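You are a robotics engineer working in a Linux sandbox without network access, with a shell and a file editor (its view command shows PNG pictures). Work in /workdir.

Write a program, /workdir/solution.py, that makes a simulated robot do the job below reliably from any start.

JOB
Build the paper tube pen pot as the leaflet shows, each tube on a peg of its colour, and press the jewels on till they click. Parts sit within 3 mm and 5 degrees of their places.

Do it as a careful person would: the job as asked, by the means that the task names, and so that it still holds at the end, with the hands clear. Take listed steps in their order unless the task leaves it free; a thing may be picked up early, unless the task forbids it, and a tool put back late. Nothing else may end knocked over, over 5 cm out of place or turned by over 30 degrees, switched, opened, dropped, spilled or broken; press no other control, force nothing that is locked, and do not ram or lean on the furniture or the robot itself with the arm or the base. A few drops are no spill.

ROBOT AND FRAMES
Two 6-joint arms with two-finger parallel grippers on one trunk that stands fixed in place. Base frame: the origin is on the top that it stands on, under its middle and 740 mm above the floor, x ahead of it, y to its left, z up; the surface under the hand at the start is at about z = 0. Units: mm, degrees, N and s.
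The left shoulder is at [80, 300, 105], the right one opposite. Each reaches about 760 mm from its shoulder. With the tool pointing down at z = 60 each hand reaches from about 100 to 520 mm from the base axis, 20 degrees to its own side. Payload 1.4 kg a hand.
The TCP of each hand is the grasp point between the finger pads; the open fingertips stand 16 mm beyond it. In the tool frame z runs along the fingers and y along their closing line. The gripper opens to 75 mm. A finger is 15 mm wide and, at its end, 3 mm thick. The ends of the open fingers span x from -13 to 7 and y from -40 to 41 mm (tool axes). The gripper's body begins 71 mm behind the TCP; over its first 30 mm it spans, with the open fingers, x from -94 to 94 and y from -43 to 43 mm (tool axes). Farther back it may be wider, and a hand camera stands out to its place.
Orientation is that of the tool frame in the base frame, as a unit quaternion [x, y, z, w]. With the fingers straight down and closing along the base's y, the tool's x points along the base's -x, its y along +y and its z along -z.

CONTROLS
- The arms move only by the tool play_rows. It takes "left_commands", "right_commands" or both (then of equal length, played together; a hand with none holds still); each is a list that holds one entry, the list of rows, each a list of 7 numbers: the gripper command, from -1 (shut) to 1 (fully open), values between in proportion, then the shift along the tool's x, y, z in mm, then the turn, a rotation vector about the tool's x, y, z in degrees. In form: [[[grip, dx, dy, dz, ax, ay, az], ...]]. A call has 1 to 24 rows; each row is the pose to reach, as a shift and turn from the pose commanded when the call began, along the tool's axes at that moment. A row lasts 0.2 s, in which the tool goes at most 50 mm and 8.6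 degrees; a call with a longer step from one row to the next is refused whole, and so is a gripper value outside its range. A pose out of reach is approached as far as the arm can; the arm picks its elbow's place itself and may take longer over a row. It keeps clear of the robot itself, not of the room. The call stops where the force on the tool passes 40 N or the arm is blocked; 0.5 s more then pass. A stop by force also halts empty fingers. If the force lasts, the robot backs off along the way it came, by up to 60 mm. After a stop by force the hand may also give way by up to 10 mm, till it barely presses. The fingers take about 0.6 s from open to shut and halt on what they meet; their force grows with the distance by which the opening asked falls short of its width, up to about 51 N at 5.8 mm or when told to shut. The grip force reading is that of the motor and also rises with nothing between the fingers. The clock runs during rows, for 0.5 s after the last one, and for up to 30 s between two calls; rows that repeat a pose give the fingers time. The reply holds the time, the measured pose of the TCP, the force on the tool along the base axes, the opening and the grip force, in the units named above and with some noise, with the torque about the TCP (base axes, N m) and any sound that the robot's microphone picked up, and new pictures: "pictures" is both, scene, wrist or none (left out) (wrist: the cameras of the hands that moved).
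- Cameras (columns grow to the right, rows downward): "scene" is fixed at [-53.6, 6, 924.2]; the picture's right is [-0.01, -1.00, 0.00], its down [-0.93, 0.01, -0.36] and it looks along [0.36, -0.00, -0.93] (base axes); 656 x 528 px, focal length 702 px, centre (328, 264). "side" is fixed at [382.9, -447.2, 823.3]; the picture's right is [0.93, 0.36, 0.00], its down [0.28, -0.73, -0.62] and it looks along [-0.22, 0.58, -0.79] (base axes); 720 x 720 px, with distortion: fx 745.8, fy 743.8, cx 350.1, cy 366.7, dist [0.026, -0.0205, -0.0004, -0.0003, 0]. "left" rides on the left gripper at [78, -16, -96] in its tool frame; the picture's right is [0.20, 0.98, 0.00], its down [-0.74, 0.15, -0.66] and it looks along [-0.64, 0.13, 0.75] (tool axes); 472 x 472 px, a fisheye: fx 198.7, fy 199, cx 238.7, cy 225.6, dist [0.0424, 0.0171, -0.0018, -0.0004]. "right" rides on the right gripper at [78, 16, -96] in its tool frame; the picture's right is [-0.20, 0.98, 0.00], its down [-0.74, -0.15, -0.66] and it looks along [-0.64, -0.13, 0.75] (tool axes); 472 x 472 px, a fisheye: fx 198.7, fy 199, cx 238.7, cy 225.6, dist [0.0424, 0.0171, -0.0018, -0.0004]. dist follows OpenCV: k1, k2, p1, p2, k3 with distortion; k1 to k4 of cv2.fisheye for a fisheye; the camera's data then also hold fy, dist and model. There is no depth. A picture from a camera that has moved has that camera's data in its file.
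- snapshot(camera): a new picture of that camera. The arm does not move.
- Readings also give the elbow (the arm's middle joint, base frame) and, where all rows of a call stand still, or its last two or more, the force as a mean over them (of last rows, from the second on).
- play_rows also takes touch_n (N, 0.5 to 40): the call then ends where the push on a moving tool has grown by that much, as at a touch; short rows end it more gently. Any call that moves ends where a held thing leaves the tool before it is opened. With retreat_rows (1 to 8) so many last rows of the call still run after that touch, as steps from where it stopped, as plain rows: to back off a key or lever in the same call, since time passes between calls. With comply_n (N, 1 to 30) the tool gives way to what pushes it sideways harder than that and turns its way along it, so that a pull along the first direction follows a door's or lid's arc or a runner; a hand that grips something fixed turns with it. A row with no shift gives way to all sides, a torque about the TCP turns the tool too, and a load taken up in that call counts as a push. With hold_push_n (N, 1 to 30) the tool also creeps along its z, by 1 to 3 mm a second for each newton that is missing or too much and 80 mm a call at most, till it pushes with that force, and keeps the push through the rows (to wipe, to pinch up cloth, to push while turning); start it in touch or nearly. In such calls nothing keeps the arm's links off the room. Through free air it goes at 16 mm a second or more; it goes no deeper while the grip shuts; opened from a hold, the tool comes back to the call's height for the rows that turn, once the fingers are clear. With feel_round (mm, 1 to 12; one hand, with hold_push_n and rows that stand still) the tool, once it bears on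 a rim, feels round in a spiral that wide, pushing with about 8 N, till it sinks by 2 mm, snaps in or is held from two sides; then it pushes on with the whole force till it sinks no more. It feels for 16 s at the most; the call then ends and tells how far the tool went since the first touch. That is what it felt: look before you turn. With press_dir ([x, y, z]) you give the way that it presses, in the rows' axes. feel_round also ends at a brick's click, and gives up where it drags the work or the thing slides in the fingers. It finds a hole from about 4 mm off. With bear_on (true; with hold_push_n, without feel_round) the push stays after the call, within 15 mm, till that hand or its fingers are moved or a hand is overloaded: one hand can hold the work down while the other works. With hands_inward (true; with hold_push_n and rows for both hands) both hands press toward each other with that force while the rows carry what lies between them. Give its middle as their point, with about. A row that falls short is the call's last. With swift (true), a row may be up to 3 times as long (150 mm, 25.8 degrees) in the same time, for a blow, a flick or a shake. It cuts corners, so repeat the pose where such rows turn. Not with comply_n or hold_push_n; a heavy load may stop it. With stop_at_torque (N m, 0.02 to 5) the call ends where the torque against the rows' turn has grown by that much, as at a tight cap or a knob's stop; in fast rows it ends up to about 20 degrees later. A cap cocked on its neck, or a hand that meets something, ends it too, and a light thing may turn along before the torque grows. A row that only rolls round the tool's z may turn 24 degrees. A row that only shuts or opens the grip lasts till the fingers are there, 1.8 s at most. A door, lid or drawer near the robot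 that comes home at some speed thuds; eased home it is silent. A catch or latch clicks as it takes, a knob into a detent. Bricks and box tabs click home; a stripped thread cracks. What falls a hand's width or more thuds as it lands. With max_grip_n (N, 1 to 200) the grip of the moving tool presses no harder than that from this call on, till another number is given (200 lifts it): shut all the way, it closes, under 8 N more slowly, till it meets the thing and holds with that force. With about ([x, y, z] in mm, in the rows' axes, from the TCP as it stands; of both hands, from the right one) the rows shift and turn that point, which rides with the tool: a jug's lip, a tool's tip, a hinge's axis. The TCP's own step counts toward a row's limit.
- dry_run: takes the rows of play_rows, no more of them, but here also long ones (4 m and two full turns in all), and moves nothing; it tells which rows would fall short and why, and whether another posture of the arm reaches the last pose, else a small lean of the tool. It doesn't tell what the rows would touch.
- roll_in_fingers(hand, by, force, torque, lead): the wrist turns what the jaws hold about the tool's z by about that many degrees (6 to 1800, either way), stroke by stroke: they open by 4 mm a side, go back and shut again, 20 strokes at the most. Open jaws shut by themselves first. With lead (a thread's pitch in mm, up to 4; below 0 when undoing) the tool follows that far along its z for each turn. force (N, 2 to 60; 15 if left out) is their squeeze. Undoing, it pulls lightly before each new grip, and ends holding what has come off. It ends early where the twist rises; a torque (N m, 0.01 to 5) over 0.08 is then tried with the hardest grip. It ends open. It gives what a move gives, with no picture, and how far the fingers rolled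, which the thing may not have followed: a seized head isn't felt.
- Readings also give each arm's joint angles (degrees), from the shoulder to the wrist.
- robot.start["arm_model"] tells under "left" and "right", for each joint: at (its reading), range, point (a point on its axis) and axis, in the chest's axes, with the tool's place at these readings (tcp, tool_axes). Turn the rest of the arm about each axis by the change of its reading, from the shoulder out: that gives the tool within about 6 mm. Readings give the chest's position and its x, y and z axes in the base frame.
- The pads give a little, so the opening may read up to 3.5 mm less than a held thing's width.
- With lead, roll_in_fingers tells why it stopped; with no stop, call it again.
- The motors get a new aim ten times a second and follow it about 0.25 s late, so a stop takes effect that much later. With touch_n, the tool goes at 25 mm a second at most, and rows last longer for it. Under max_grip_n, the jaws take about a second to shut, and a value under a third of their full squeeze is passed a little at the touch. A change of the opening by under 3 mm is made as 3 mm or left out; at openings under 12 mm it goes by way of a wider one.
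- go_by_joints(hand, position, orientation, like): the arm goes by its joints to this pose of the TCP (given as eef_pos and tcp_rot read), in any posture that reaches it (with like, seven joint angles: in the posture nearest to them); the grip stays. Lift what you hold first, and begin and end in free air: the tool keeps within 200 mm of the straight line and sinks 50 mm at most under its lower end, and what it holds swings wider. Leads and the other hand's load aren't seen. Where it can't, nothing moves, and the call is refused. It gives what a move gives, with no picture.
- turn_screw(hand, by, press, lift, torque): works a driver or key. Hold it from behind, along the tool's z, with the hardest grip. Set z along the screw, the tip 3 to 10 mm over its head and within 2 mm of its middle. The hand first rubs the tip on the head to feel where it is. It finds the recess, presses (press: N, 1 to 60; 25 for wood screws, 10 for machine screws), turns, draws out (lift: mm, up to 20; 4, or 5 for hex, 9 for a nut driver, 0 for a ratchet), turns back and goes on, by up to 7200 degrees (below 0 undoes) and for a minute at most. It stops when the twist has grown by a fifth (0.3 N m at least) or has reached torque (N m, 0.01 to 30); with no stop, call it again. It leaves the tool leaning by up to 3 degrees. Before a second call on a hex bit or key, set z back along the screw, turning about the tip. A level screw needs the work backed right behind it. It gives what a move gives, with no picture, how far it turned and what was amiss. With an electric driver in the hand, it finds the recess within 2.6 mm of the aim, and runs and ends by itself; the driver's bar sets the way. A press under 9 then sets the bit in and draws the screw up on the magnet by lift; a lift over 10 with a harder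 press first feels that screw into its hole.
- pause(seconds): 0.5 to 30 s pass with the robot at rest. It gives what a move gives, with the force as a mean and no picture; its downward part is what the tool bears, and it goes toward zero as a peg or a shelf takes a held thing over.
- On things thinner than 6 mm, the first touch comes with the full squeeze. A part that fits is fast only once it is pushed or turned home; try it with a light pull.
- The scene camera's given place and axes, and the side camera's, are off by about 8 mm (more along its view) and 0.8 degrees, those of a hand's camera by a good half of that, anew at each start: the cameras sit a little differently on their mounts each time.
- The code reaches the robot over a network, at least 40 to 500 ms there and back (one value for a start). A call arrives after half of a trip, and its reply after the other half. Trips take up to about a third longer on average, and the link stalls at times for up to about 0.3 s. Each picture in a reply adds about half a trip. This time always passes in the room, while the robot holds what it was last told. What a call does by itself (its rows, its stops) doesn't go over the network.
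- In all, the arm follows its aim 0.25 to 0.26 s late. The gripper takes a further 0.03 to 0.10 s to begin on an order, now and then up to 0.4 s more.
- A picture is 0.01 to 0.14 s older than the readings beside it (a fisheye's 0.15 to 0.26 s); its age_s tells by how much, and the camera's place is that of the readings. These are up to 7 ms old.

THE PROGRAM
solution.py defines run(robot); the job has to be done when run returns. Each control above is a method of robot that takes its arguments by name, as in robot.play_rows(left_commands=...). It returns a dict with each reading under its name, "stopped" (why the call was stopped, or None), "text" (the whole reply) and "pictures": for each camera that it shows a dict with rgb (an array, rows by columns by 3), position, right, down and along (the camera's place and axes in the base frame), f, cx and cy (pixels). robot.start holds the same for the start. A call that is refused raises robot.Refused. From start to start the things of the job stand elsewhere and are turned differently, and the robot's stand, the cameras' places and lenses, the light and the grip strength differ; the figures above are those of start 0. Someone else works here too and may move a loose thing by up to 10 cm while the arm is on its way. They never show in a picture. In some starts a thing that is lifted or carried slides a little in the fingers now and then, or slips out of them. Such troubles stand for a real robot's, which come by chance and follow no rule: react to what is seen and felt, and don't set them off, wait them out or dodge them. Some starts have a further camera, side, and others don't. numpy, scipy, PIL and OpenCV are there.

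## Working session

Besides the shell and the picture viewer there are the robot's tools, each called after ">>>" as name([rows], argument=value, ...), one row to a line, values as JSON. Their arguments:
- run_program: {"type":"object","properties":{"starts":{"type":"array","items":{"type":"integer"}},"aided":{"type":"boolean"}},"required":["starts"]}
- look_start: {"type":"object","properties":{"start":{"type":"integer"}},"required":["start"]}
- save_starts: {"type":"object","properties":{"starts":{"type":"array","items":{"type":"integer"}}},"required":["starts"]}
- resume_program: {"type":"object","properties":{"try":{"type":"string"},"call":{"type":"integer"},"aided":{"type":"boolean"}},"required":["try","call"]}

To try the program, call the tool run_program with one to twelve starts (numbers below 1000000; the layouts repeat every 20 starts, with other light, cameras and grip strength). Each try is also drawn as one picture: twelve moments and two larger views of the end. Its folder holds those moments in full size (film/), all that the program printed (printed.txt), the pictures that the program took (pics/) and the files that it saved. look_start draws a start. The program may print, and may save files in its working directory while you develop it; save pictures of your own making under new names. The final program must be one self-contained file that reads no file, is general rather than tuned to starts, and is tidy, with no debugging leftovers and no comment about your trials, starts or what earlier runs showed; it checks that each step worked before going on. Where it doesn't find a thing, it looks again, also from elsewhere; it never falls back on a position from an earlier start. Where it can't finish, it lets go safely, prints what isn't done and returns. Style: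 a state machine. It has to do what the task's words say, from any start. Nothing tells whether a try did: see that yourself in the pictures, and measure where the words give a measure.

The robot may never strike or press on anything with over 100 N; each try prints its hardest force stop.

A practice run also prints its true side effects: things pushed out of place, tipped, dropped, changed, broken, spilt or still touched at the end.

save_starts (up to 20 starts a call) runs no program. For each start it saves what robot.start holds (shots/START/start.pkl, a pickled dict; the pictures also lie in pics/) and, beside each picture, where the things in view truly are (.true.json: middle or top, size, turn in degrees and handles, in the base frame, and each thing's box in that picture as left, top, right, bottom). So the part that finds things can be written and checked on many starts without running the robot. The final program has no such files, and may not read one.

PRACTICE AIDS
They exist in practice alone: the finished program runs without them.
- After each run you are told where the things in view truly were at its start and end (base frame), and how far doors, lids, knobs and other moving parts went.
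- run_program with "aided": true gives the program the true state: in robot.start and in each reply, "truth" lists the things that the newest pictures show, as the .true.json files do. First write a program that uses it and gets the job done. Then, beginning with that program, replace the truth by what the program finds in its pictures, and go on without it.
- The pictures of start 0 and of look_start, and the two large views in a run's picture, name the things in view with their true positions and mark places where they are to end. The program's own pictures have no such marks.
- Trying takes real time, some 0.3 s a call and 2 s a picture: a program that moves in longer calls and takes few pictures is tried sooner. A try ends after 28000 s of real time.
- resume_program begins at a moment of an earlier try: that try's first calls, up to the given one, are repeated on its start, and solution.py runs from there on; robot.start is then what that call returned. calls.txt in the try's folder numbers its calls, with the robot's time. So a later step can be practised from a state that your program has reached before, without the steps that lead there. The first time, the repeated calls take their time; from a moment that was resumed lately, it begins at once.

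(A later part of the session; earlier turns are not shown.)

```bash
cd /workdir && cat p1_core.py p2_arm.py
```

```text
import copy

import cv2
import numpy as np
from scipy.optimize import least_squares
from scipy.spatial.transform import Rotation

# The kit, in mm, in the mat's frame: origin on the table under the pot's middle,
# u toward the leaflet, v to the left, z up.
MAT_Z = 8.0
MAT_U, MAT_V = (-80.0, 220.0), (-254.0, 254.0)
GRID_U, GRID_V, GRID = (-50.0, 200.0), (-215.0, 235.0), 50.0
BASE_HALF, BASE_Z = 60.0, 22.0
PEARLS, PEARL_Z = 57.4, 23.0
PEG_RING, PEG_Z, SLOT_Z = 41.0, 58.0, 52.0
TUBE_R, TUBE_BORE, TUBE_LEN = 9.8, 7.6, 90.0
RIM_R, RIM_HOLE, RIM_HIGH, RIM_COLLAR = 50.7, 27.0, 18.0, 8.0
STUD_RING, STUD_R, STUD_HIGH = 40.0, 2.8, 5.0
CARD_HALF, CARD_THICK, CARD_LEN, CARD_CORNER = 25.0, 3.0, 120.0, 3.5
JEWEL_R, JEWEL_COLLAR, JEWEL_TABLE, JEWEL_HIGH = 8.8, 9.0, 4.5, 16.0
LEAFLET_U, LEAFLET_SLOPE = 238.0, 61.0
WALL_U, ELBOW_ROOM, ELBOW_BEND = 420.0, 520.0, 29.0
STIFFNESS = np.array([240.0, 330.0, 330.0, 45.0, 37.0, 17.0])  # N m per radian, joint by joint

COLOURS = ("gold", "black", "purple")
UP = np.array([0.0, 0.0, 1.0])
DOWN = np.diag([-1.0, 1.0, -1.0])

# A finger's sections along the tool's z: (z, x of its flared edge, thickness).
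FINGER = np.array([[-54, -92, 27], [-42, -75, 20], [-29, -54, 13], [-13, -32, 6.5], [-4, -21.5, 5], [16, -4.5, 2.5]])
FINGER_FRONT = 7.2
FINGERTIP = np.array([1.0, 0.0, 16.0])
PADS = np.array([[1, 0, 0, 0], [0, 1, 0, 0], [0, 0, 1, 9], [0, 0, 0, 1.0]])
# Outline of the open fingers as the left hand's camera sees it (tool axes).
FINGER_OUTLINE = np.array([
    [[7.5, -50.9, -29.7], [7.4, -44.1, -13.1], [6.7, -39.6, 14.5],
     [5.5, -37.5, 16.0], [-3.4, -37.1, 16.0], [-21.3, -37.2, -3.9]],
    [[-18.5, 37.6, 1.3], [-5.0, 37.6, 16.2], [5.4, 37.5, 16.0],
     [6.8, 39.4, 14.6], [7.8, 43.2, -13.0], [7.8, 49.5, -28.2]]])


class Trouble(Exception):
    """A step did not work."""


# ---------------------------------------------------------------- geometry

def turn(vector):
    return Rotation.from_rotvec(np.asarray(vector, float), degrees=True).as_matrix()


def turn_of(matrix):
    return Rotation.from_matrix(matrix).as_rotvec(degrees=True)


def pose(place=(0, 0, 0), axes=np.eye(3)):
    """A 4 x 4 pose, or a stack of them."""
    out = np.zeros(np.broadcast_shapes(np.shape(place)[:-1], np.shape(axes)[:-2]) + (4, 4))
    out[..., :3, :3], out[..., :3, 3], out[..., 3, 3] = axes, place, 1
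    return out


def inverse(t):
    return np.linalg.inv(t)


def apply(t, points):
    place = t[:3, 3] if t.ndim == 2 else t[..., None, :3, 3]
    return np.asarray(points, float) @ np.swapaxes(t[..., :3, :3], -1, -2) + place


def shifted(t, by):
    return pose(t[..., :3, 3] + by, t[..., :3, :3])


def nudged(t, by):
    """Shift by[:3] and turn by[3:] about the pose's own origin, along the outer axes."""
    return pose(t[:3, 3] + by[..., :3], turn(by[..., 3:]) @ t[:3, :3])


def gap(a, b):
    """The nudge that takes pose a to pose b."""
    return np.r_[b[:3, 3] - a[:3, 3], turn_of(b[:3, :3] @ a[:3, :3].T)]


def tool_axes(heading, pitch):
    """Fingers down and leaning by pitch toward heading, closing level."""
    return turn(np.multiply.outer(heading, UP)) @ turn(np.multiply.outer(pitch, [0, -1, 0])) @ DOWN


def spun(angles):
    """Poses turned about z by these angles."""
    return pose(axes=turn(np.multiply.outer(angles, UP)))


def grid(*axes):
    return np.stack(np.meshgrid(*axes, indexing="ij"), -1).reshape(-1, len(axes)).astype(float)


def nudges(**steps):
    """All combinations of the listed shifts (x, y, z) and turns (rx, ry, rz)."""
    return grid(*(steps.get(k, [0]) for k in ("x", "y", "z", "rx", "ry", "rz")))


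def span(most, step):
    return np.arange(-most, most + step / 2, step)


def length(v):
    return np.linalg.norm(v, axis=-1)


def unit(v):
    return v / (np.linalg.norm(v, axis=-1, keepdims=True) + 1e-12)


def circle(radius, z=0.0, count=24, start=0.0):
    a = np.radians(start) + np.arange(count) * 2 * np.pi / count
    return np.stack([radius * np.cos(a), radius * np.sin(a), np.full(count, z)], -1)


def wrap(angle, period=360.0):
    return (angle + period / 2) % period - period / 2


# ---------------------------------------------------------------- cameras

def sample(image, pixels):
    pixels = np.asarray(pixels, np.float32)
    flat = pixels.reshape(-1, 2)
    padded = np.vstack([flat, np.zeros((1000 - len(flat) % 1000, 2), np.float32)])
    out = cv2.remap(image, padded.reshape(-1, 1000, 2), None, cv2.INTER_LINEAR)
    out = out.reshape((-1,) + image.shape[2:])[:len(flat)]
    return out.reshape(pixels.shape[:-1] + image.shape[2:])


class View:
    """A picture with its lens and the camera's pose."""

    def __init__(self, picture):
        self.rgb = picture["rgb"].astype(np.float32)
        self.smooth = cv2.GaussianBlur(self.rgb, (0, 0), 0.6)
        self.logs = np.log(self.smooth + 12)
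        axes = np.array([picture["right"], picture["down"], picture["along"]], float).T
        self.pose = pose(picture["position"], Rotation.from_matrix(axes).as_matrix())
        self.focal = np.array([picture["f"], picture.get("fy", picture["f"])])
        self.centre = np.array([picture["cx"], picture["cy"]])
        self.dist = np.r_[picture.get("dist", []), np.zeros(5)][:5]
        self.fisheye = picture.get("model") == "fisheye"
        self.tool, self.opening, self.sure = None, 0.0, True

    def at(self, new_pose):
        other = copy.copy(self)
        other.pose = new_pose
        return other

    @property
    def eye(self):
        return self.pose[:3, 3]

    def _bend(self, x, y):
        k, r2 = self.dist, x * x + y * y
        return (1 + r2 * (k[0] + r2 * (k[1] + r2 * k[4])),
                2 * k[2] * x * y + k[3] * (r2 + 2 * x * x),
                k[2] * (r2 + 2 * y * y) + 2 * k[3] * x * y)

    def _stretch(self, angle):
        k, a2 = self.dist, np.minimum(angle * angle, 2.5)
        return 1 + a2 * (k[0] + a2 * (k[1] + a2 * (k[2] + a2 * k[3])))

    def project(self, points):
        v = (np.asarray(points, float) - self.eye) @ self.pose[:3, :3]
        if self.fisheye:
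            r = np.hypot(v[..., 0], v[..., 1]) + 1e-9
            angle = np.arctan2(r, v[..., 2])
            flat = v[..., :2] * (angle * self._stretch(angle) / r)[..., None]
        else:
            x, y = v[..., 0] / v[..., 2], v[..., 1] / v[..., 2]
            gain, dx, dy = self._bend(x, y)
            flat = np.stack([x * gain + dx, y * gain + dy], -1)
        return flat * self.focal + self.centre

    def own_rays(self, pixels):
        flat = (np.asarray(pixels, float) - self.centre) / self.focal
        if self.fisheye:
            angle = r = np.hypot(flat[..., 0], flat[..., 1]) + 1e-9
            for _ in range(8):
                angle = r / self._stretch(angle)
            return np.concatenate([flat * (np.sin(angle) / r)[..., None], np.cos(angle)[..., None]], -1)
        x, y = flat[..., 0], flat[..., 1]
        for _ in range(6):
            gain, dx, dy = self._bend(x, y)
            x, y = (flat[..., 0] - dx) / gain, (flat[..., 1] - dy) / gain
        return unit(np.stack([x, y, np.ones_like(x)], -1))

    def on_level(self, pixels, z):
        rays = self.own_rays(pixels) @ self.pose[:3, :3].T
        return self.eye + rays * ((z - self.eye[2]) / np.minimum(rays[..., 2], -1e-3))[..., None]

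    def shows(self, pixels):
        size = np.array(self.rgb.shape[1::-1])
        inside = ((pixels > 2) & (pixels < size - 3)).all(-1)
        if self.fisheye:
            inside &= np.linalg.norm(pixels - self.centre, axis=-1) < 0.49 * size[0]
        return inside

    def colours(self, points):
        return sample(self.rgb, self.project(points))

    def hand_mask(self):
        """The pixels that the camera's own hand covers."""
        mask = np.zeros(self.rgb.shape[:2], np.uint8)
        if self.tool is not None:
            half = self.opening / 2
            shapes = [[[x, s * (half + y), z] for z, back, thick in pair for x in (back, FINGER_FRONT) for y in (0, thick)]
                      for pair in zip(FINGER[:-1], FINGER[1:]) for s in (1, -1)]
            for corners in shapes + [grid([-94, 8], np.linspace(-66, 66, 5), [-54, -75, -135])]:
                pixels = self.project(apply(self.tool, corners)).astype(np.int32)
                cv2.fillConvexPoly(mask, cv2.convexHull(pixels), 255)
        return cv2.dilate(mask, np.ones((5, 5), np.uint8))


# ---------------------------------------------------------------- where a camera is, by the mat's grid

def is_mat_blue(c):
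    r, g, b = c[..., 0], c[..., 1], c[..., 2]
    return (b > 1.25 * r + 4) & (g > 1.1 * r) & (b > 1.1 * g) & (g - r > 0.25 * (b - r))


def on_open_mat(p, margin=0.0):
    u, v = p[..., 0], p[..., 1]
    return ((u > MAT_U[0] + margin) & (u < MAT_U[1] - margin) & (np.abs(v) < MAT_V[1] - margin)
            & (np.maximum(np.abs(u), np.abs(v)) > BASE_HALF - 3))


class GridMarks:
    """The thin light lines on blue in one picture, as rays in the camera's axes."""

    def __init__(self, view):
        smooth = cv2.GaussianBlur(view.rgb, (0, 0), 0.8)
        light = np.log(cv2.GaussianBlur(view.rgb @ np.float32([0.6, 0.4, 0]), (0, 0), 1.0) + 12)
        d1, d2 = np.float32([[-0.5, 0, 0.5]]), np.float32([[1, -2, 1]])
        gx, gy, xx, yy = (cv2.filter2D(light, -1, k) for k in (d1, d1.T, d2, d2.T))
        xy = cv2.filter2D(gx, -1, d1.T)
        bend = (xx + yy) / 2 - np.hypot((xx - yy) / 2, xy)
        at = np.nonzero(bend < -0.02)
        angle = 0.5 * np.arctan2(-2 * xy[at], (yy - xx)[at])
        normal = np.stack([np.cos(angle), np.sin(angle)], -1)
        step = -((gx[at] * normal[:, 0] + gy[at] * normal[:, 1]) / bend[at])[:, None] * normal
        pixels = np.stack(at[::-1], -1) + step
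        a, b, mid = (sample(smooth, pixels + s * normal) for s in (2.7, -2.7, 0))
        good = ((np.abs(step).max(1) < 0.55) & is_mat_blue(a) & is_mat_blue(b)
                & (mid[:, 0] > np.maximum(a[:, 0], b[:, 0]) + 3)
                & (np.abs(np.log((a[:, 2] + 5) / (b[:, 2] + 5))) < 0.2))
        pixels, normal = pixels[good], normal[good]
        self.count = len(pixels)
        self.rays = np.array([view.own_rays(pixels + s) for s in (0, 0.5 * normal, normal[:, ::-1] * [0.5, -0.5])])
        blue = cv2.erode(is_mat_blue(smooth).astype(np.uint8), np.ones((3, 3), np.uint8))
        self.blue = view.own_rays(np.argwhere(blue[::6, ::6])[:, ::-1] * 6.0)

    @staticmethod
    def hits(places, axes, rays):
        v = rays @ np.swapaxes(axes, 1, 2)
        return v * ((MAT_Z - places[:, 2:3]) / np.minimum(v[..., 2], -0.01))[..., None]

    def settle(self, places, axes, scales, count=None):
        """Pull several guesses of the camera's pose onto the grid; rate each."""
        rays = self.rays[:, np.linspace(0, self.count - 1, min(count or self.count, self.count)).astype(int)]
        prior = np.diag([15.0 ** -2] * 3 + [5.0 ** -2] * 3)
        x = np.zeros((len(places), 6))
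        for scale in scales:
            p, r = places + x[:, :3], turn(x[:, 3:]) @ axes
            v, across, along = (self.hits(p, r, k) for k in rays)
            across, along, spot = 2 * (across - v), 2 * (along - v), p[:, None] + v
            runs_u = np.abs(along[..., 0]) > np.abs(along[..., 1])
            value, step_a, step_b, reach = (np.where(runs_u, k[..., 1], k[..., 0]) for k in (spot, across, along, v))
            first, last = (np.where(runs_u, GRID_V[i], GRID_U[i]) for i in (0, 1))
            line = np.clip(first + np.round((value - first) / GRID) * GRID, first, last)
            per_pixel = np.hypot(step_a, step_b) + 1e-6
            miss = (value - line) / per_pixel
            slope = np.stack([~runs_u, runs_u, -reach / v[..., 2]], -1)
            jac = np.concatenate([slope, np.radians(np.cross(v, slope))], -1) / per_pixel[..., None]
            usable = on_open_mat(spot, 13) & (np.abs(step_b) < 0.45 * np.hypot(along[..., 0], along[..., 1]))
            weighted = np.swapaxes(jac * (4 * usable / (1 + (miss / scale) ** 2) ** 2)[..., None], 1, 2)
            info = weighted @ jac + prior
            x = x - np.linalg.solve(info, weighted @ miss[..., None] + (x @ prior)[..., None])[..., 0]
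        p, r = places + x[:, :3], turn(x[:, 3:]) @ axes
        return p, r, (usable & (np.abs(miss) < 0.8)).mean(1), info

    def blue_share(self, places, axes):
        return on_open_mat(places[:, None] + self.hits(places, axes, self.blue), -4).mean(1)

    def best(self, places, axes, handicap=None, least=0.55):
        """(pose, covariance) of the guess that fits best, or None."""
        if self.count < 80:
            return None
        p, r, share, _ = self.settle(places, axes, (6, 6, 4, 3, 2, 1.2, 0.8), 250)
        k = np.argmax(share + self.blue_share(p, r) - (handicap(p, r) if handicap else 0))
        p, r, share, info = self.settle(p[k:k + 1], r[k:k + 1], (1.5, 1, 0.7, 0.6, 0.6))
        if share[0] < least or share[0] * self.count < 70:
            return None
        return pose(p[0], r[0]), np.linalg.inv(info[0])


def find_mat(view):
    """The mat's pose in the base frame and the fixed camera's pose over the mat; None if it isn't seen."""
    marks = GridMarks(view)
    if marks.count < 150:
        return None
    spots = view.eye + marks.hits(view.eye[None], view.pose[None, :3, :3], marks.rays[0])[0]
    turns = turn(np.arange(0, 360, 0.5)[:, None] * UP)
    waves = np.array([np.exp(2j * np.pi * (spots @ r)[:, :2] / GRID).sum(0) for r in turns])
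    guesses = []
    for k in np.abs(waves[:180]).sum(1).argmax() + np.arange(0, 720, 180):
        zero = np.angle(waves[k]) * GRID / (2 * np.pi) - [GRID_U[0], GRID_V[0]]
        cells = np.round((np.median(spots @ turns[k], 0)[:2] - zero) / GRID) + grid(span(5, 1), span(5, 1))
        guesses += [pose(turns[k] @ [u, v, 0], turns[k]) for u, v in zero + GRID * cells]
    eyes = np.array([inverse(g) @ view.pose for g in guesses])
    eyes = eyes[np.argsort(-marks.blue_share(eyes[:, :3, 3], eyes[:, :3, :3]))[:12]]
    found = marks.best(eyes[:, :3, 3], eyes[:, :3, :3], least=0.4)
    if found is None:
        return None
    mat = view.pose @ inverse(found[0])
    level = turn([0, 0, np.degrees(np.arctan2(mat[1, 0], mat[0, 0]))])
    return pose((view.eye - level @ found[0][:3, 3]) * [1, 1, 0], level), found[0]


def locate(view, pivot, wide):
    """The camera's true pose near view.pose, which is mostly wrong by a turn about pivot."""
    angles = np.array([-6, -3, 0, 3, 6.0]) if wide else np.array([-1.5, 0, 1.5])
    turns = turn(grid(angles, angles, angles))
    places, axes = pivot + turns @ (view.eye - pivot), turns @ view.pose[:3, :3]
    own_pivot = apply(inverse(view.pose), pivot)
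    marks = GridMarks(view)

    def handicap(p, r):
        return (np.linalg.norm(p + r @ own_pivot - pivot, axis=1) / (250.0 if wide else 60.0)) ** 2

    found = marks.best(places, axes, handicap)
    if found is not None and wide:
        steps = np.array([[u, v, 0] for u in (0, -GRID, GRID) for v in (0, -GRID, GRID)])
        found = marks.best(found[0][:3, 3] + steps, np.tile(found[0][:3, :3], (9, 1, 1)), handicap)
    return found


def fit_mount(view, mirror):
    """The hand camera's true pose on the tool, from the open fingers' outline in view."""
    spots, runs = [], []
    for finger in FINGER_OUTLINE * [1, mirror, 1]:
        for a, b in zip(finger[:-1], finger[1:]):
            count = int(np.clip(np.linalg.norm(b - a) / 1.5, 3, 10))
            spots.append(a + (np.arange(count)[:, None] + 0.5) / count * (b - a))
            runs.append(np.tile(unit(b - a), (count, 1)))
    spots, runs = np.vstack(spots), np.vstack(runs)
    normal = mirror * unit(view.project(spots + 0.1 * runs) - view.project(spots))[:, ::-1] * [1, -1]
    light = cv2.GaussianBlur(view.rgb.max(2), (0, 0), 0.6)
    logs = np.log(light + 10)
    wide = np.arange(-12, 12.1, 1.0)
    tries = grid(wide, wide, np.arange(-15, 15.1, 3)) @ view.pose[:3, :3].T
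    pixels = view.project(spots[None] - tries[:, None])
    rating = np.clip(sample(logs, pixels + 1.5 * normal) - sample(logs, pixels - 1.5 * normal), -0.3, 0.5).mean(1)
    x = np.r_[tries[np.argmax(rating)], 0, 0, 0]
    steps = np.arange(-2.5, 2.51, 0.25)
    for _ in range(3):
        pixels = view.at(nudged(view.pose, x)).project(spots)
        profile = sample(light, pixels[:, None] + steps[:, None] * normal[:, None])
        rise = np.maximum(np.diff(profile, axis=1), 0) ** 2
        edge = pixels + ((rise * (steps[1:] - 0.125)).sum(1) / (rise.sum(1) + 1e-6))[:, None] * normal
        weight = np.clip((profile[:, -1] - profile[:, 0]) / 25, 0, 1)

        def misses(y):
            off = ((view.at(nudged(view.pose, y)).project(spots) - edge) * normal).sum(1)
            return np.r_[weight * off / 0.3, y[:3] / 20, y[3:] / 0.2]

        x = least_squares(misses, x, loss="cauchy").x
    return nudged(view.pose, x), rating.max()


# ---------------------------------------------------------------- arms

class Chain:
    """An arm's links, from the robot's arm model, in the base frame."""

    def __init__(self, model, chest):
        used = [i for i, (low, high) in enumerate(model["range"]) if high > low]
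        self.range = np.array(model["range"], float)[used]
        self.range[2, 0] = max(self.range[2, 0], ELBOW_BEND)
        self.at = np.array(model["at"], float)[used]
        self.points = np.array(model["point"], float)[used] + chest
        self.axes = unit(np.array(model["axis"], float)[used])
        self.tool = pose(np.array(model["tcp"]) + chest,
                         Rotation.from_matrix(np.array(model["tool_axes"]).T).as_matrix())
        self.square = np.array([0, 0, 90, 90, 90, 0.0])
        tool, p, a = self.forward(self.square)
        self.foot = p[0]
        self.signs = np.sign([a[0, 2], a[1, 1], a[2, 1], a[3, 1], a[4, 0], a[5, 2]])
        wrist = np.array([p[5, 0], p[5, 1], p[4, 2]])
        self.wrist = apply(inverse(tool), wrist)
        self.shoulder, self.upper, self.fore, self.neck = (
            complex(d[0], d[2]) for d in (p[1] - p[0], p[2] - p[1], p[3] - p[2], wrist - p[3]))

    def forward(self, joints):
        """Tool pose, and a point and the axis of each joint."""
        t, points, axes = np.eye(4), [], []
        for point, axis, angle in zip(self.points, self.axes, joints - self.at):
            points.append(apply(t, point))
            axes.append(t[:3, :3] @ axis)
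            r = cv2.Rodrigues(axis * np.radians(angle))[0]
            t = t @ pose(point - r @ point, r)
        return t @ self.tool, np.array(points), np.array(axes)

    def solve(self, tools):
        """For tool poses: the joint angles (the elbow straight if too far), and the points that the arm's links run through."""
        wrist = tools[:, :3, 3] + tools[:, :3, :3] @ self.wrist
        d = wrist - self.foot
        swing = np.arctan2(d[:, 1], d[:, 0])
        own = turn(np.degrees(-swing)[:, None] * UP) @ tools[:, :3, :3] @ DOWN
        pitch = np.arctan2(own[:, 0, 2], own[:, 2, 2])
        lean = -np.arcsin(np.clip(own[:, 1, 2], -1, 1))
        roll = np.arctan2(own[:, 1, 0], own[:, 1, 1])
        end = np.hypot(d[:, 0], d[:, 1]) + 1j * d[:, 2] - self.neck * np.exp(-1j * pitch)
        span = end - self.shoulder
        cosine = (abs(span) ** 2 + abs(self.upper) ** 2 - abs(self.fore) ** 2) / (2 * abs(span) * abs(self.upper))
        upper = abs(self.upper) * np.exp(1j * (np.angle(span) + np.arccos(np.clip(cosine, -1, 1))))
        first, second = -np.angle(upper / self.upper), -np.angle((span - upper) / self.fore)
        turns = np.stack([swing, first, second - first, pitch - second, lean, roll], -1)
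        joints = self.square + self.signs * np.degrees(turns)
        centre = np.hypot(d[:, 0], d[:, 1]) + 1j * d[:, 2]
        flat = np.stack([0 * end - 40j, 0 * end + self.shoulder, self.shoulder + upper, end, centre,
                         centre + 60 * np.exp(-1j * pitch)], 1)
        return joints, self.foot + np.stack([flat.real * np.cos(swing)[:, None], flat.real * np.sin(swing)[:, None],
                                             flat.imag], -1)

    def give(self, tool):
        """How far the soft joints' aim has to lie beyond this pose for each newton that the tool presses down."""
        _, points, axes = self.forward(self.solve(tool[None])[0][0])
        levers = np.cross(axes, tool[:3, 3] - points)
        angles = -levers[:, 2] / 1000 / STIFFNESS
        return np.r_[angles @ levers, np.degrees(angles @ axes)]

    def room(self, joints):
        """Degrees to the nearest joint limit."""
        return np.minimum(joints - self.range[:, 0], self.range[:, 1] - joints).min(-1)


class Drift:
    """How the tool's true pose departs from the read one, learnt from the hand's pictures.

    It has shares for each joint, for sag, for the hand on its wrist and the arm on its stand, and a local one.
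    """

    SPREAD = np.r_[[1.5] * 6, [0.4] * 3, [2.0] * 3, [2.0] * 3, [10.0] * 3, [0.8] * 3]
    LOCAL = np.diag([0.8 ** 2] * 3 + [0.15 ** 2] * 3)
    PLAY = np.diag([0.5 ** 2] * 3 + [0.1 ** 2] * 3)
    GUESS = np.diag([1.5 ** 2] * 3 + [0.4 ** 2] * 3)
    MIDDLE = np.array([280.0, 0, 0])

    def __init__(self, chain):
        self.chain, self.seen, self.weights = chain, [], None
        self.stand = self.hand = np.eye(4)

    def _terms(self, read):
        joints = self.chain.solve(read[None])[0][0]
        _, points, axes = self.chain.forward(joints)
        place, r, eye, none = read[:3, 3], read[:3, :3], np.eye(3), np.zeros((3, 3))
        by_joint = np.hstack([np.radians(np.cross(axes, place - points)), axes])
        sag = by_joint[1:4] * np.linalg.norm((place - points[1:4])[:, :2], axis=1)[:, None] / 200
        columns = np.vstack([by_joint, sag, np.hstack([r.T, none]), np.hstack([none, r.T]), np.hstack([eye, none]),
                             np.hstack([np.radians(np.cross(eye, place - self.MIDDLE)), eye])])
        return columns.T * self.SPREAD, joints

    def _link(self, terms, joints):
        near = np.exp(-(((joints[:, None] - self.joints[None]) / 18.0) ** 2).sum(-1) / 2)
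        return terms @ self.terms.T + np.kron(near, self.LOCAL)

    def learn(self, read, true, doubt):
        self.seen = self.seen[-39:] + [(*self._terms(read), gap(read, true), doubt + self.PLAY)]
        self.terms = np.vstack([s[0] for s in self.seen])
        self.joints = np.array([s[1] for s in self.seen])
        link = self._link(self.terms, self.joints)
        for i, s in enumerate(self.seen):
            link[6 * i:6 * i + 6, 6 * i:6 * i + 6] += s[3]
        self.weights = np.linalg.solve(link, np.concatenate([s[2] for s in self.seen]))
        shares = self.SPREAD * (self.weights @ self.terms)
        self.hand = nudged(np.eye(4), shares[9:15])
        self.stand = nudged(pose(self.MIDDLE), shares[15:]) @ pose(-self.MIDDLE)

    def error(self, read):
        if self.weights is None:
            return np.zeros(6)
        terms, joints = self._terms(read)
        return self._link(terms, joints[None]) @ self.weights

    def true_of(self, read):
        return nudged(read, self.error(read))

    def read_of(self, true):
        read = true
        for _ in range(3):
            read = nudged(true, -self.error(read))
        return read


class Arm:
    """One arm, moved by true tool poses in the mat's frame."""

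    def __init__(self, robot, name, mat):
        self.robot, self.name, self.mat = robot, name, mat
        self.side = 1 if name == "left" else -1
        self.chain = Chain(robot.start["arm_model"][name], np.array(robot.start["chest position"]))
        self.drift = Drift(self.chain)
        self.foot = apply(inverse(mat), self.chain.foot)
        self.ahead = -np.degrees(np.arctan2(mat[1, 0], mat[0, 0]))
        self.reply, self.unseen, self.clicked = robot.start, None, False
        self.grip = 1.0
        self.given_mount = self.mount = inverse(self.read) @ View(robot.start["pictures"][name]).pose
        self.tool = inverse(mat) @ self.read

    def reading(self, what):
        return self.reply[f"{self.name}_{what}"]

    @property
    def read(self):
        return pose(self.reading("eef_pos"), Rotation.from_quat(self.reading("tcp_rot")).as_matrix())

    @property
    def opening(self):
        return self.reading("opening")

    @property
    def shut(self):
        return self.grip <= -1

    def posture(self, tools):
        """For true tool poses: degrees to the nearest joint limit, the roll, and the links' points."""
        frame = inverse(self.drift.stand) @ self.mat
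        joints, links = self.chain.solve(np.vstack([frame @ np.vstack([tools, [self.tool]]) @ inverse(self.drift.hand),
                                                    [self.read]]))
        joints = joints[:-2] + np.clip(joints[-1] - joints[-2], -7, 7)
        return self.chain.room(joints), joints[:, 5], apply(inverse(frame), links[:-2])

    def play(self, goals, opening=None, speed=35.0, rest=1, look=True, slack=9.0, **options):
        """Run through goals (poses as read); returns why it ended early, if it did."""
        if opening is not None:
            self.grip = float(np.clip(opening / 37.5 - 1, -1, 1))
        stations, last = [], self.read
        for goal in goals:
            d = gap(last, goal)
            count = int(max(1, np.ceil(length(d[:3]) / speed), np.ceil(length(d[3:]) / 7)))
            stations += [nudged(last, d * k / count) for k in range(1, count + 1)]
            last = goal
        stations += [last] * rest
        why, command = None, self.read
        while stations and not why:
            now, stations = stations[:24], stations[24:]
            steps = inverse(command) @ np.array(now)
            rows = [[self.grip, *map(float, t[:3, 3]), *map(float, turn_of(t[:3, :3]))] for t in steps]
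            self.reply = self.robot.play_rows(**{f"{self.name}_commands": [rows]}, **options,
                                              pictures="wrist" if look and not stations else "none")
            self.unseen = self.reply.get("pictures", {}).get(self.name)
            command, why = now[-1], self.reply["stopped"]
            self.clicked |= any(sound in str(self.reply.get("heard")) for sound in ("snap", "click"))
            if not why and length(gap(command, self.read)[:3]) > slack:
                why = "the arm fell short"
        self.tool = inverse(self.mat) @ self.drift.true_of(self.read)
        return why

    def go(self, tools, **options):
        """Move through true poses, beginning from where the tool is now known to be."""
        odd = gap(self.drift.read_of(self.mat @ self.tool), self.read)
        fades = [np.exp(-length(t[:3, 3] - self.tool[:3, 3]) / 60) for t in tools]
        return self.play([nudged(self.drift.read_of(self.mat @ t), odd * k) for t, k in zip(tools, fades)], **options)

    def picture(self):
        """The picture that came with the last move, or a new one."""
        picture, self.unseen = self.unseen, None
        return View(picture or self.robot.snapshot(camera=self.name)["pictures"][self.name])

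    def calibrate(self, views):
        """Find the camera's place on the tool in pictures of the open fingers."""
        mean = views[0].at(self.given_mount)
        mean.rgb = np.mean([v.rgb for v in views], 0)
        mount, rating = fit_mount(mean, self.side)
        if rating > 0.25:
            self.mount = mount
        return rating > 0.25

    def posed(self, view, wide):
        """A picture of the hand's camera, posed by the mat's grid, which also corrects self.tool."""
        read = view.pose @ inverse(self.given_mount)
        tool = guess = inverse(self.mat) @ self.drift.true_of(read)
        trained = len(self.drift.seen) > 2
        found = locate(view.at(guess @ self.mount), guess[:3, 3], wide or not trained)
        if found is not None:
            tool = found[0] @ inverse(self.mount)
            lever = np.eye(6)
            lever[:3, 3:] = np.radians(np.cross(np.eye(3), tool[:3, 3] - found[0][:3, 3])).T
            carry = np.kron(np.eye(2), self.mat[:3, :3]) @ lever
            doubt = 2 * carry @ found[1] @ carry.T
            if trained and length(gap(guess, tool)[:3]) > (25 if wide else 7):
                tool, found = guess, None
            else:
                self.drift.learn(read, self.mat @ tool, doubt)
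                trust = np.linalg.solve(2 * lever @ found[1] @ lever.T + Drift.GUESS, gap(guess, tool))
                tool = nudged(guess, Drift.GUESS @ trust) if trained else tool
        self.tool = tool
        view = view.at(tool @ self.mount)
        view.tool, view.opening, view.sure = tool, self.opening, found is not None
        return view

    def see(self):
        """A posed picture; if it doesn't agree with the readings, the arm rests and looks again."""
        view = self.posed(self.picture(), wide=False)
        if not view.sure:
            self.play([], rest=3)
            view = self.posed(self.picture(), wide=True)
        return view
```

```bash
cd /workdir && cat p3_parts.py p4_space.py p6_job.py
```

```text
# ---------------------------------------------------------------- parts (own frame: origin under the middle, z up)

def hoop(radius, z, count, facing=None, eye=None):
    """Points and directions along a level circle; facing +1 or -1 keeps the half toward or away from the eye."""
    points = circle(radius, z, count)
    both = np.stack([points, np.cross(UP, points) / radius], 1)
    return both if facing is None else both[facing * points[:, :2] @ unit(eye[:2]) > 0.15 * radius]


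def stretch(a, b, count):
    a, b = np.asarray(a, float), np.asarray(b, float)
    return np.stack([a + (np.arange(count)[:, None] + 0.5) / count * (b - a), np.tile(unit(b - a), (count, 1))], 1)


def flanks(radius, low, high, count, eye):
    """The two sides of an upright cylinder's outline."""
    far = length(eye[:2])
    if far < 1.3 * radius:
        return np.zeros((0, 2, 3))
    angles = np.arctan2(eye[1], eye[0]) + np.array([1, -1]) * np.arccos(radius / far)
    feet = radius * np.stack([np.cos(angles), np.sin(angles), 0 * angles], -1)
    return np.vstack([stretch(p + low * UP, p + high * UP, count) for p in feet])


def with_radius(points, radius):
    return np.c_[points, np.full(len(points), radius)]


def post(a, b, radius, top):
    return [*a[:2], *b[:2], radius, top]


def grips(pitches, spot, depth, heading=0.0):
    """Tool poses at these pitches, the pads centred on spot and their lowest corner depth below it."""
    pitches = np.asarray(pitches, float)
    tip = np.stack([0.5 * depth * (np.tan(np.radians(pitches)) - np.tan(np.radians(41 - pitches))), 0 * pitches,
                    5.5 * np.sin(np.radians(pitches)) - depth], -1)
    axes = tool_axes(0 * pitches, pitches)
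    return pose(spot) @ spun(heading) @ pose(tip - axes @ FINGERTIP, axes)


STUDS = circle(STUD_RING, RIM_HIGH, 4, 45)


class Part:
    """A piece of the kit, and how it is handled.

    grips: tool poses that hold it; pitch: the best of their pitches, and the departure from it that costs 1;
    turns: angles about its axis that change nothing; width: between the pads; opening, squeeze: of the fingers;
    lift, drop: heights of the straight way up from its stand and down to its place;
    free: which shifts and turns a hand's picture tells where it stands;
    play, slides: how it may stir and how it may slide in the fingers; regrip: whether a slide calls for a new grip;
    misfits: how it may miss its place; leaning, narrow: the grips and the opening that get it out of a tight place.
    """

    ridge, regrip, pitch = False, False, (20.0, 25.0)
    free, play = np.array([1, 1, 0, 0, 0, 0]), np.array([0.7, 0.5, 0.7, 0.6, 1, 0.5])
    slides = nudges(x=span(9, 1.5), z=np.arange(-4.5, 13, 1.5), ry=span(24, 1.5))
    misfits = nudges(z=np.arange(-2, 30.0))

    def __init__(self, place, colour=None):
        self.pose, self.colour, self.placed = place, colour, False

    @property
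    def spot(self):
        return self.pose[:3, 3]

    @property
    def tilt(self):
        return np.degrees(np.arccos(np.clip(self.pose[2, 2], -1, 1)))

    def posts(self):
        return [post(p, p, r, p[2] + r) for p, r in zip(apply(self.pose, self.balls[:, :3]), self.balls[:, 3])]


class Base(Part):
    name, ridge, free = "base", True, np.array([1, 1, 0, 0, 0, 1])

    def outline(self, eye):
        corners = circle(PEARLS * 2 ** 0.5, PEARL_Z - MAT_Z, 4, 45)
        return np.vstack([stretch(a, b, 47) for a, b in zip(corners, np.roll(corners, 1, 0))])

    def pegs(self):
        return apply(self.pose, circle(PEG_RING, BASE_Z - MAT_Z, 12, 15))

    def posts(self):
        corners = apply(self.pose, circle(30 * 2 ** 0.5, 0, 4, 45))
        stops = apply(self.pose @ spun(np.arange(0, 360, 90.0)), [[63.5, -14, 0], [63.5, 14, 0]])
        return ([post(a, b, 31, BASE_Z) for a, b in zip(corners, np.roll(corners, 1, 0))]
                + [post(a, b, 5.5, BASE_Z - 3) for a, b in stops]
                + [post(p, p, 7, PEG_Z) for p in self.pegs()]
                + [post(*apply(self.pose, [[0, -20, 0], [0, 20, 0]]), 7, SLOT_Z)])


class Tube(Part):
    name, width, opening, squeeze, high = "tube", 2 * TUBE_R, 36.0, 12.0, TUBE_LEN
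    grips = grips([14, 22, 30, 38, 46, 6], [0, 0, TUBE_LEN - 8], 8.5)
    leaning, narrow = grips, 30.0
    turns, lift, drop = np.arange(0, 360, 15.0), (0, 20, 55, 102), (20, 45, 100)
    balls = np.vstack([with_radius(grid([0], [0], np.linspace(TUBE_R, TUBE_LEN - TUBE_R, 9)), TUBE_R),
                       with_radius(circle(TUBE_R - 2, 2, 8), 2)])

    def outline(self, eye):
        top = [hoop(TUBE_R, TUBE_LEN, 24), hoop(TUBE_BORE, TUBE_LEN, 20)] if eye[2] > TUBE_LEN else [
            hoop(TUBE_R, TUBE_LEN, 40, 1, eye)]
        foot = [hoop(TUBE_R, 0, 40, 1, eye)] if eye[2] > 0 else [hoop(TUBE_R, 0, 24), hoop(TUBE_BORE, 0, 20)]
        return np.vstack(top + foot + [flanks(TUBE_R, 2, TUBE_LEN - 2, 24, eye)])

    def posts(self):
        a, b = apply(self.pose, [[0, 0, 0], [0, 0, TUBE_LEN]])
        return [post(a, b, TUBE_R, max(a[2], b[2]) + TUBE_R * np.sin(np.radians(self.tilt)))]


class Rim(Part):
    name, width, opening, squeeze, high = "rim", 26.5, 44.0, 40.0, RIM_HIGH + STUD_HIGH
    grips = np.vstack([spun(a) @ grips([14, 22, 30, 38, 6], [39.5, 0, RIM_HIGH], 14.0, h)
                       for a in (0.0, 30.0, 60.0) for h in (90.0, -90.0)])
    leaning, narrow = grips[:10], 37.0
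    turns, lift, drop = np.arange(0, 360, 90.0), (0, 14, 40, 80, 128), (0, 15, 36)
    free, play = np.array([1, 1, 0.5, 0, 0, 0]), np.array([1, 0.5, 1, 3, 3, 3])
    slides = nudges(x=span(6, 2), z=span(6, 2), rx=span(20, 2.5), ry=span(15, 3))
    misfits = nudges(x=span(6, 2), y=span(6, 2), z=np.arange(0, 9, 2), rx=span(4, 4), ry=span(4, 4))
    balls = np.vstack([with_radius(circle(RIM_R - 3, RIM_HIGH - 4, 36), 6), with_radius(circle(29, 3, 24), 3)])

    def outline(self, eye):
        return np.vstack([hoop(RIM_R, RIM_HIGH, 72), hoop(RIM_HOLE, RIM_HIGH, 60)])

    def studs(self):
        return apply(self.pose, STUDS)

    def posts(self):
        ring = apply(self.pose, circle(40, RIM_HIGH, 16))
        return [post(a, b, 12.5, max(a[2], b[2])) for a, b in zip(ring, np.roll(ring, 1, 0))]


class Divider(Part):
    name, width, opening, squeeze, high = "divider", CARD_THICK, 22.0, 40.0, CARD_LEN
    grips = grips([22, 30, 38, 46, 54, 14], [0, 0, CARD_LEN - 9], 9.0, 90.0)
    turns, lift, drop = np.array([0, 180.0]), (0, 30, 55), (0, 30, 70, 110)
    regrip, free = True, np.array([1, 0, 0, 0, 0, 1])
    misfits = nudges(y=span(6, 1.5), z=np.arange(-1, 33.0), rx=span(3, 1.5))
    balls = with_radius(grid([0], np.linspace(-22, 22, 6), np.linspace(3, CARD_LEN - 3, 12)), 3)

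    def outline(self, eye):
        front, y, top = np.sign(eye[0]) * CARD_THICK / 2, CARD_HALF, CARD_LEN
        sides = [stretch([x, s * y, 4], [x, s * y, top - 4], 30)
                 for s in (1, -1) for x in [-front if s * eye[1] > y else front]]
        ends = [stretch([x, 4 - y, z], [x, y - 4, z], 16) for x, z in ((-front, top), (front, 0))]
        near = np.sign(eye[1]) * y
        corners = [stretch([-0.6, near, z], [0.6, near, z], count) for z, count in ((top, 12), (CARD_CORNER, 8))
                   if abs(eye[1]) > 3 * abs(eye[0])]
        return np.vstack(sides + ends + corners)

    def posts(self):
        if self.tilt > 20:
            return super().posts()
        ends = apply(self.pose, grid([0], [-CARD_HALF + 1, CARD_HALF - 1], [CARD_LEN]))
        return [post(*ends, 2, ends[:, 2].max())]


class Jewel(Part):
    name, width, opening, squeeze, high = "jewel", 2 * JEWEL_R, 29.0, 45.0, JEWEL_HIGH
    leaning = np.vstack([pose([0, -a / 10, 7 + abs(a) / 5], turn([a, 0, 0])) @ grips([14, 22, 30, 38, 46], [0, 0, 0], 5.0)
                         for a in (0, 7, -7, 12, -12)])
    narrow = 25.5
    grips = grips([14, 22, 30, 38, 6], [0, 0, 7], 5.0)
    turns, lift, drop = np.arange(0, 360, 15.0), (0, 14, 40, 80, 130), (0, 14, 30)
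    regrip, pitch, misfits = True, (13.0, 9.0), nudges(z=span(2, 1))
    balls = np.vstack([[0, 0, 8, 8.5], with_radius(circle(JEWEL_R - 3, 3, 8), 3)])

    def outline(self, eye):
        return np.vstack([hoop(JEWEL_R, 0, 36, 1, eye), flanks(JEWEL_R, 0, JEWEL_COLLAR, 4, eye),
                          hoop(JEWEL_R - 0.7, JEWEL_COLLAR, 30, 1, eye), hoop(JEWEL_TABLE, JEWEL_HIGH, 20, -1, eye)])

    def posts(self):
        middle = apply(self.pose, [0, 0, 8])
        return [post(middle, middle, JEWEL_R + 0.5, middle[2] + 8)]


class Crown(Part):
    """The rim together with the jewels on these of its studs."""

    free = np.array([1, 1, 0.5, 0, 0, 1])

    def __init__(self, rim, seats):
        super().__init__(rim.pose)
        self.pieces = [(rim, np.zeros(3))] + [(Jewel(None), STUDS[seat]) for seat in seats]

    def outline(self, eye):
        return np.vstack([piece.outline(eye - spot) + [spot, 0 * spot] for piece, spot in self.pieces])


# ---------------------------------------------------------------- free space

def finger_at(z):
    return np.interp(z, FINGER[:, 0], FINGER[:, 1]), np.interp(z, FINGER[:, 0], FINGER[:, 2])


def hand_balls(opening, camera):
    """The hand as balls (x, y, z, radius) in the tool's frame: finely, and in a few big ones."""
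    fine = []
    for z in (16, 11, 6, 1, -4, -10, -16, -23, -30, -38, -46, -54, -64):
        back, thick = finger_at(z)
        xs = np.linspace(back, FINGER_FRONT, int((FINGER_FRONT - back) / (5.0 if z > -12 else 9.0)) + 2)
        faces = [s * (opening / 2 + t) for s in (1, -1) for t in (0, thick)]
        fine.append(grid(xs, faces, [z], [np.clip(-z / 12, 0, 3)]))
    fine.append(grid(np.linspace(-85, -1, 8), np.linspace(-34, 34, 7), [-75], [10]))
    wide = max(43.0, opening / 2 + 28) - 14
    big = np.array([[-43, 0, -100, 42], [-43, 0, -135, 40], [*camera + [5, 0, -3], 25]]
                   + [[*k * camera + (1 - k) * np.array([-12, 0, -125]), 12] for k in (0.2, 0.4, 0.6, 0.8)])
    coarse = [grid([-78, -8], [-wide, 0, wide], [-62], [22]), grid([-6], [-opening / 2, opening / 2], [0], [18])]
    return np.vstack(fine + [big]), np.vstack(coarse + [big])


def link_balls(links):
    """An arm as balls, from its links' points: foot and upper arm (8), then forearm and wrist."""
    foot, shoulder, elbow, end, wrist, knuckle = np.moveaxis(links, -2, 0)
    balls = [(foot, 46)] + [(shoulder + k * (elbow - shoulder), r)
                            for k, r in zip(np.linspace(0, 1, 7), (46, 40, 38, 38, 38, 46, 52))]
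    balls += [(elbow + k * (end - elbow), 48) for k in np.linspace(0.2, 1, 5)] + [(wrist, 45), (knuckle, 42)]
    return np.stack([np.concatenate([p, np.full(p.shape[:-1] + (1,), r)], -1) for p, r in balls], -2)


def carried(tools, balls):
    places = apply(tools, balls[:, :3])
    return np.concatenate([places, np.broadcast_to(balls[:, 3:], places.shape[:-1] + (1,))], -1)


def between(a, b):
    """The least gap between two sets of balls, for each of a stack of them."""
    a, b = a[..., :, None, :], b[..., None, :, :]
    return (length(a[..., :3] - b[..., :3]) - a[..., 3] - b[..., 3]).min((-1, -2))


def post_gaps(points, posts):
    """The distance to the nearest post. A post stands on a stretch: (u, v, u, v, radius, top)."""
    points = points.astype(np.float32)
    out = np.full(points.shape[:-1], 99.0, np.float32)
    for u0, v0, u1, v1, radius, top in np.float32(posts):
        near = ((points[..., 2] < top + 70) & (np.abs(points[..., 0] - (u0 + u1) / 2) < abs(u1 - u0) / 2 + radius + 70)
                & (np.abs(points[..., 1] - (v0 + v1) / 2) < abs(v1 - v0) / 2 + radius + 70))
        u, v, z = (points[near] - np.float32([u0, v0, top])).T
        k = np.clip((u * (u1 - u0) + v * (v1 - v0)) / ((u1 - u0) ** 2 + (v1 - v0) ** 2 + 1e-6), 0, 1)
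        aside = np.hypot(u - k * (u1 - u0), v - k * (v1 - v0)) - radius
        out[near] = np.minimum(out[near], np.hypot(np.maximum(aside, 0), np.maximum(z, 0))
                               + np.minimum(np.maximum(aside, z), 0))
    return out


class Space:
    """What one arm has to keep clear of, with what it holds."""

    def __init__(self, arm, other, posts, opening, load=None):
        self.arm, self.posts = arm, posts
        self.fine, self.coarse = hand_balls(opening, arm.mount[:3, 3])
        self.load = np.zeros((0, 4)) if load is None else load
        self.trunk = inverse(arm.mat)[:2, 3]
        self.sideways = max(ELBOW_ROOM, abs(arm.foot[1]) + 95)
        self.other = np.vstack([link_balls(other.posture(other.tool[None])[2][0]),
                                carried(other.tool, hand_balls(other.opening, other.mount[:3, 3])[1])])

    def clearance(self, tools):
        """The least gap in mm for each tool pose, less a margin to the robot itself; and the joints' room."""
        room, _, links = self.arm.posture(tools)
        out = np.full(len(tools), -99.0)
        fit = room > -10
        if fit.any():
            tools, links = tools[fit], link_balls(links[fit])
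            hand = carried(tools, np.vstack([self.coarse, self.load[::3]]))
            balls = np.concatenate([carried(tools, np.vstack([self.fine, self.load])), links[:, 4:]], 1)
            slope = np.radians(LEAFLET_SLOPE)
            leaflet = (LEAFLET_U - balls[..., 0]) * np.sin(slope) + balls[..., 2] * np.cos(slope)
            things = np.minimum.reduce([post_gaps(balls[..., :3], self.posts), leaflet, WALL_U - balls[..., 0],
                                        balls[..., 2] - MAT_Z + 3, self.sideways - np.abs(balls[..., 1])])
            whole = np.concatenate([hand, links[:, 3:]], 1)
            trunk = post_gaps(whole[..., :3], [[*self.trunk, *self.trunk, r, top] for r, top in ((52, 115), (24, 900))])
            body = np.minimum.reduce([between(hand, links[:, :8]), between(whole, self.other) - 12,
                                      (trunk - whole[..., 3]).min(1) - 6])
            out[fit] = np.minimum((things - balls[..., 3]).min(1), body - 6)
        return out, room

    def cost(self, tools, margin):
        """How ill each pose suits the arm and its camera; infinite if it is out of reach or nearer than margin."""
        gaps, room = self.clearance(tools)
        roll = self.arm.posture(tools)[1]
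        eyes = tools @ self.arm.mount
        rays = unit(grid(np.linspace(-1.2, 1.2, 7), [-1.6, -1.0, -0.6, -0.3], [1]))
        floor = eyes[:, None, :3, 3] + GridMarks.hits(eyes[:, :3, 3], eyes[:, :3, :3], rays)
        blind = np.maximum(0.4 - on_open_mat(floor, 10).mean(1), 0)
        cost = (np.clip(1 - (gaps - margin) / 10, 0, 1) ** 2 * 3 + np.clip(1 - room / 12, 0, 1) ** 2 * 3
                + (roll / 90) ** 2 + 8 * blind)
        return np.where((gaps >= margin) & (room > 2.5), cost, np.inf)

    def _polar(self, tool):
        d = tool[:3, 3] - self.arm.foot * [1, 1, 0]
        swing = self.arm.ahead + wrap(np.degrees(np.arctan2(d[1], d[0])) - self.arm.ahead)
        own = Rotation.from_matrix(turn(-swing * UP) @ tool[:3, :3] @ DOWN)
        return np.r_[swing, np.hypot(d[0], d[1]), d[2], own.as_euler("ZYX", degrees=True)]

    def tools_at(self, polar):
        """Tool poses from (swing, reach, height, heading off the swing, minus pitch, lean)."""
        swing = spun(polar[:, 0])
        own = pose(polar[:, [1, 1, 2]] * [1, 0, 1], Rotation.from_euler("ZYX", polar[:, 3:], degrees=True).as_matrix() @ DOWN)
        return shifted(swing @ own, self.arm.foot * [1, 1, 0])

    def _leg(self, a, b, step):
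        size = np.abs(b - a) * [np.radians(max(a[1], b[1])), 1, 1, 2.2, 2.2, 2.2]
        count = int(max(length(size[:3]), length(size[3:])) / step) + 1
        return self.tools_at(a + np.arange(1, count + 1)[:, None] / count * (b - a))

    def route(self, goal, margin=8.0):
        """Tool poses that lead clear of everything from where the tool is to goal."""
        start, end = self._polar(self.arm.tool), self._polar(goal)
        gaps, rooms = self.clearance(np.array([self.arm.tool, goal]))
        if rooms[1] < 0:
            raise Trouble("that place is out of reach")
        tight, cramped = np.minimum(gaps - 1, margin), min(rooms.min() - 0.5, 2)
        ways = [[start, end]]
        for rise, pitch in grid([0, 15, 30, 50, 75, 105], [0, 12, 24]):
            top = max(start[2], end[2]) + rise
            ways.append([start] + [np.r_[c[:2], top, c[3], c[4] - pitch, c[5]] for c in (start, end)] + [end])
        chance = np.random.default_rng(0)
        for spread in np.linspace(0.4, 1.6, 300):
            jolts = chance.normal(size=(3, 6)) * [8, 35, 35, 20, 10, 0] * spread + [0, 0, 25, 0, -8, 0]
            ways.append([start, start + jolts[0] * 0.6, (start + end) / 2 + jolts[1], end + jolts[2] * 0.6, end])
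        for way in ways:
            for i, (a, b) in enumerate(zip(way[:-1], way[1:])):
                tools = self._leg(a, b, 9.0)
                need = np.full(len(tools), margin)
                for k, leg in ((0, 0), (1, len(way) - 2)):
                    if i == leg:
                        off = length(tools[:, :3, 3] - (self.arm.tool, goal)[k][:3, 3])
                        need = np.minimum(need, tight[k] + 0.4 * np.maximum(off - 30, 0))
                gaps, rooms = self.clearance(tools)
                if (gaps < need).any() or rooms.min() < cramped:
                    break
            else:
                legs = [self._leg(a, b, 30.0) for a, b in zip(way[:-1], way[1:]) if np.abs(a - b).max() > 0.1]
                return [t for leg in legs for t in (*leg, leg[-1])]
        raise Trouble("there is no free way")


# ---------------------------------------------------------------- the job

class Cell:
    """The two arms and what is known of the kit."""

    def __init__(self, robot):
        self.robot, self.arms, self.fixed = robot, [], {}
        self.base, self.parts, self.fixtures = None, [], []
        self.chance = np.random.default_rng(0)

    def other(self, arm):
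        return self.arms[arm is self.arms[0]]

    def some(self, kind):
        return [part for part in self.parts if isinstance(part, kind)]

    def posts(self, skip=()):
        if self.base is None:
            return [post([u, -200], [u, 200], 60, MAT_Z + CARD_LEN) for u in (-10, 100)]
        return self.fixtures + [p for part in [self.base] + self.parts if part not in skip for p in part.posts()]

    def space(self, arm, opening=None, skip=(), load=None):
        return Space(arm, self.other(arm), self.posts(skip), arm.opening if opening is None else opening, load)

    def snapshot(self, camera):
        return View(self.robot.snapshot(camera=camera)["pictures"][camera])

    def overview(self):
        """New pictures of those fixed cameras that are near enough to tell the parts."""
        views = []
        for camera, place in self.fixed.items():
            if length(place[:3, 3]) < 1450:
                view = self.snapshot(camera).at(place)
                found = GridMarks(view).best(view.eye[None], view.pose[None, :3, :3], least=0.4)
                views.append(view if found is None else view.at(found[0]))
        return views

    def travel(self, arm, goal, space=None, margin=8.0, **options):
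        why = arm.go((space or self.space(arm)).route(goal, margin), slack=15.0, **options)
        if why:
            raise Trouble(f"the {arm.name} arm was stopped on its way: {why}")

    def visit(self, arm, tools, costs, margin, **options):
        """Go to the best of these poses that a free way leads to; returns whether there was one."""
        space = self.space(arm)
        for k in np.argsort(costs)[:16:3]:
            if np.isfinite(costs[k]):
                try:
                    route = space.route(tools[k], margin)
                except Trouble:
                    continue
                why = arm.go(route, slack=25.0, **options)
                if why:
                    raise Trouble(f"the {arm.name} arm was stopped on its way: {why}")
                return True
        return False

    def peer(self, arm, spot, margin=12.0, shun=(), **options):
        """Take the hand's camera over spot, on another side than in the views to shun; returns whether it got there."""
        picks = grid([0, -40, 40], [0, -40, 40], np.arange(0, 360, 20), [12, 22, 34])
        tools = pose(np.c_[picks[:, :2] + spot[:2], np.full(len(picks), 200)], tool_axes(picks[:, 2], picks[:, 3]))
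        costs = self.space(arm).cost(tools, margin + 5) + length(picks[:, :2]) / 40 + picks[:, 3] / 30
        for view in shun:
            costs += 8 * np.exp(-(length((tools @ arm.mount)[:, :2, 3] - view.eye[:2]) / 90) ** 2)
        return self.visit(arm, tools, costs, margin, **options)

    def park(self, arm):
        """Take the arm as far from the work as it can go."""
        space = self.space(arm)
        picks = grid(arm.ahead + arm.side * np.arange(-120, 46, 15), [210, 250, 290], [215, 260], [0], [-20, -32], [0])
        tools = space.tools_at(picks)
        costs = space.cost(tools, 15.0) / 10 - length(tools[:, :2, 3] - [30, 0]) / 50 + picks[:, 1] / 60
        if not (costs[length(tools[:, :3, 3] - arm.tool[:3, 3]) < 30] < costs.min() + 0.3).any():
            self.visit(arm, tools, costs, 12.0, look=False)

    def look_over(self, arm, take, vary):
        """Go over the arm's half of the mat; returns the pictures that take() gives on the way."""
        spots = np.array([[140, 140], [0, 170], [20, 30], [150, 20]]) * [1, arm.side] + self.chance.uniform(-vary, vary, (4, 2))
        return [take() for spot in spots if self.peer(arm, spot, 20.0, opening=75)]

    def calibrate(self, arm, vary):
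        views = self.look_over(arm, arm.picture, vary)
        if not views or not arm.calibrate(views):
            raise Trouble(f"the {arm.name} camera doesn't see its fingers")
        for view in views:
            arm.posed(view, wide=True)
        return [arm.posed(view, wide=True) for view in views]
```

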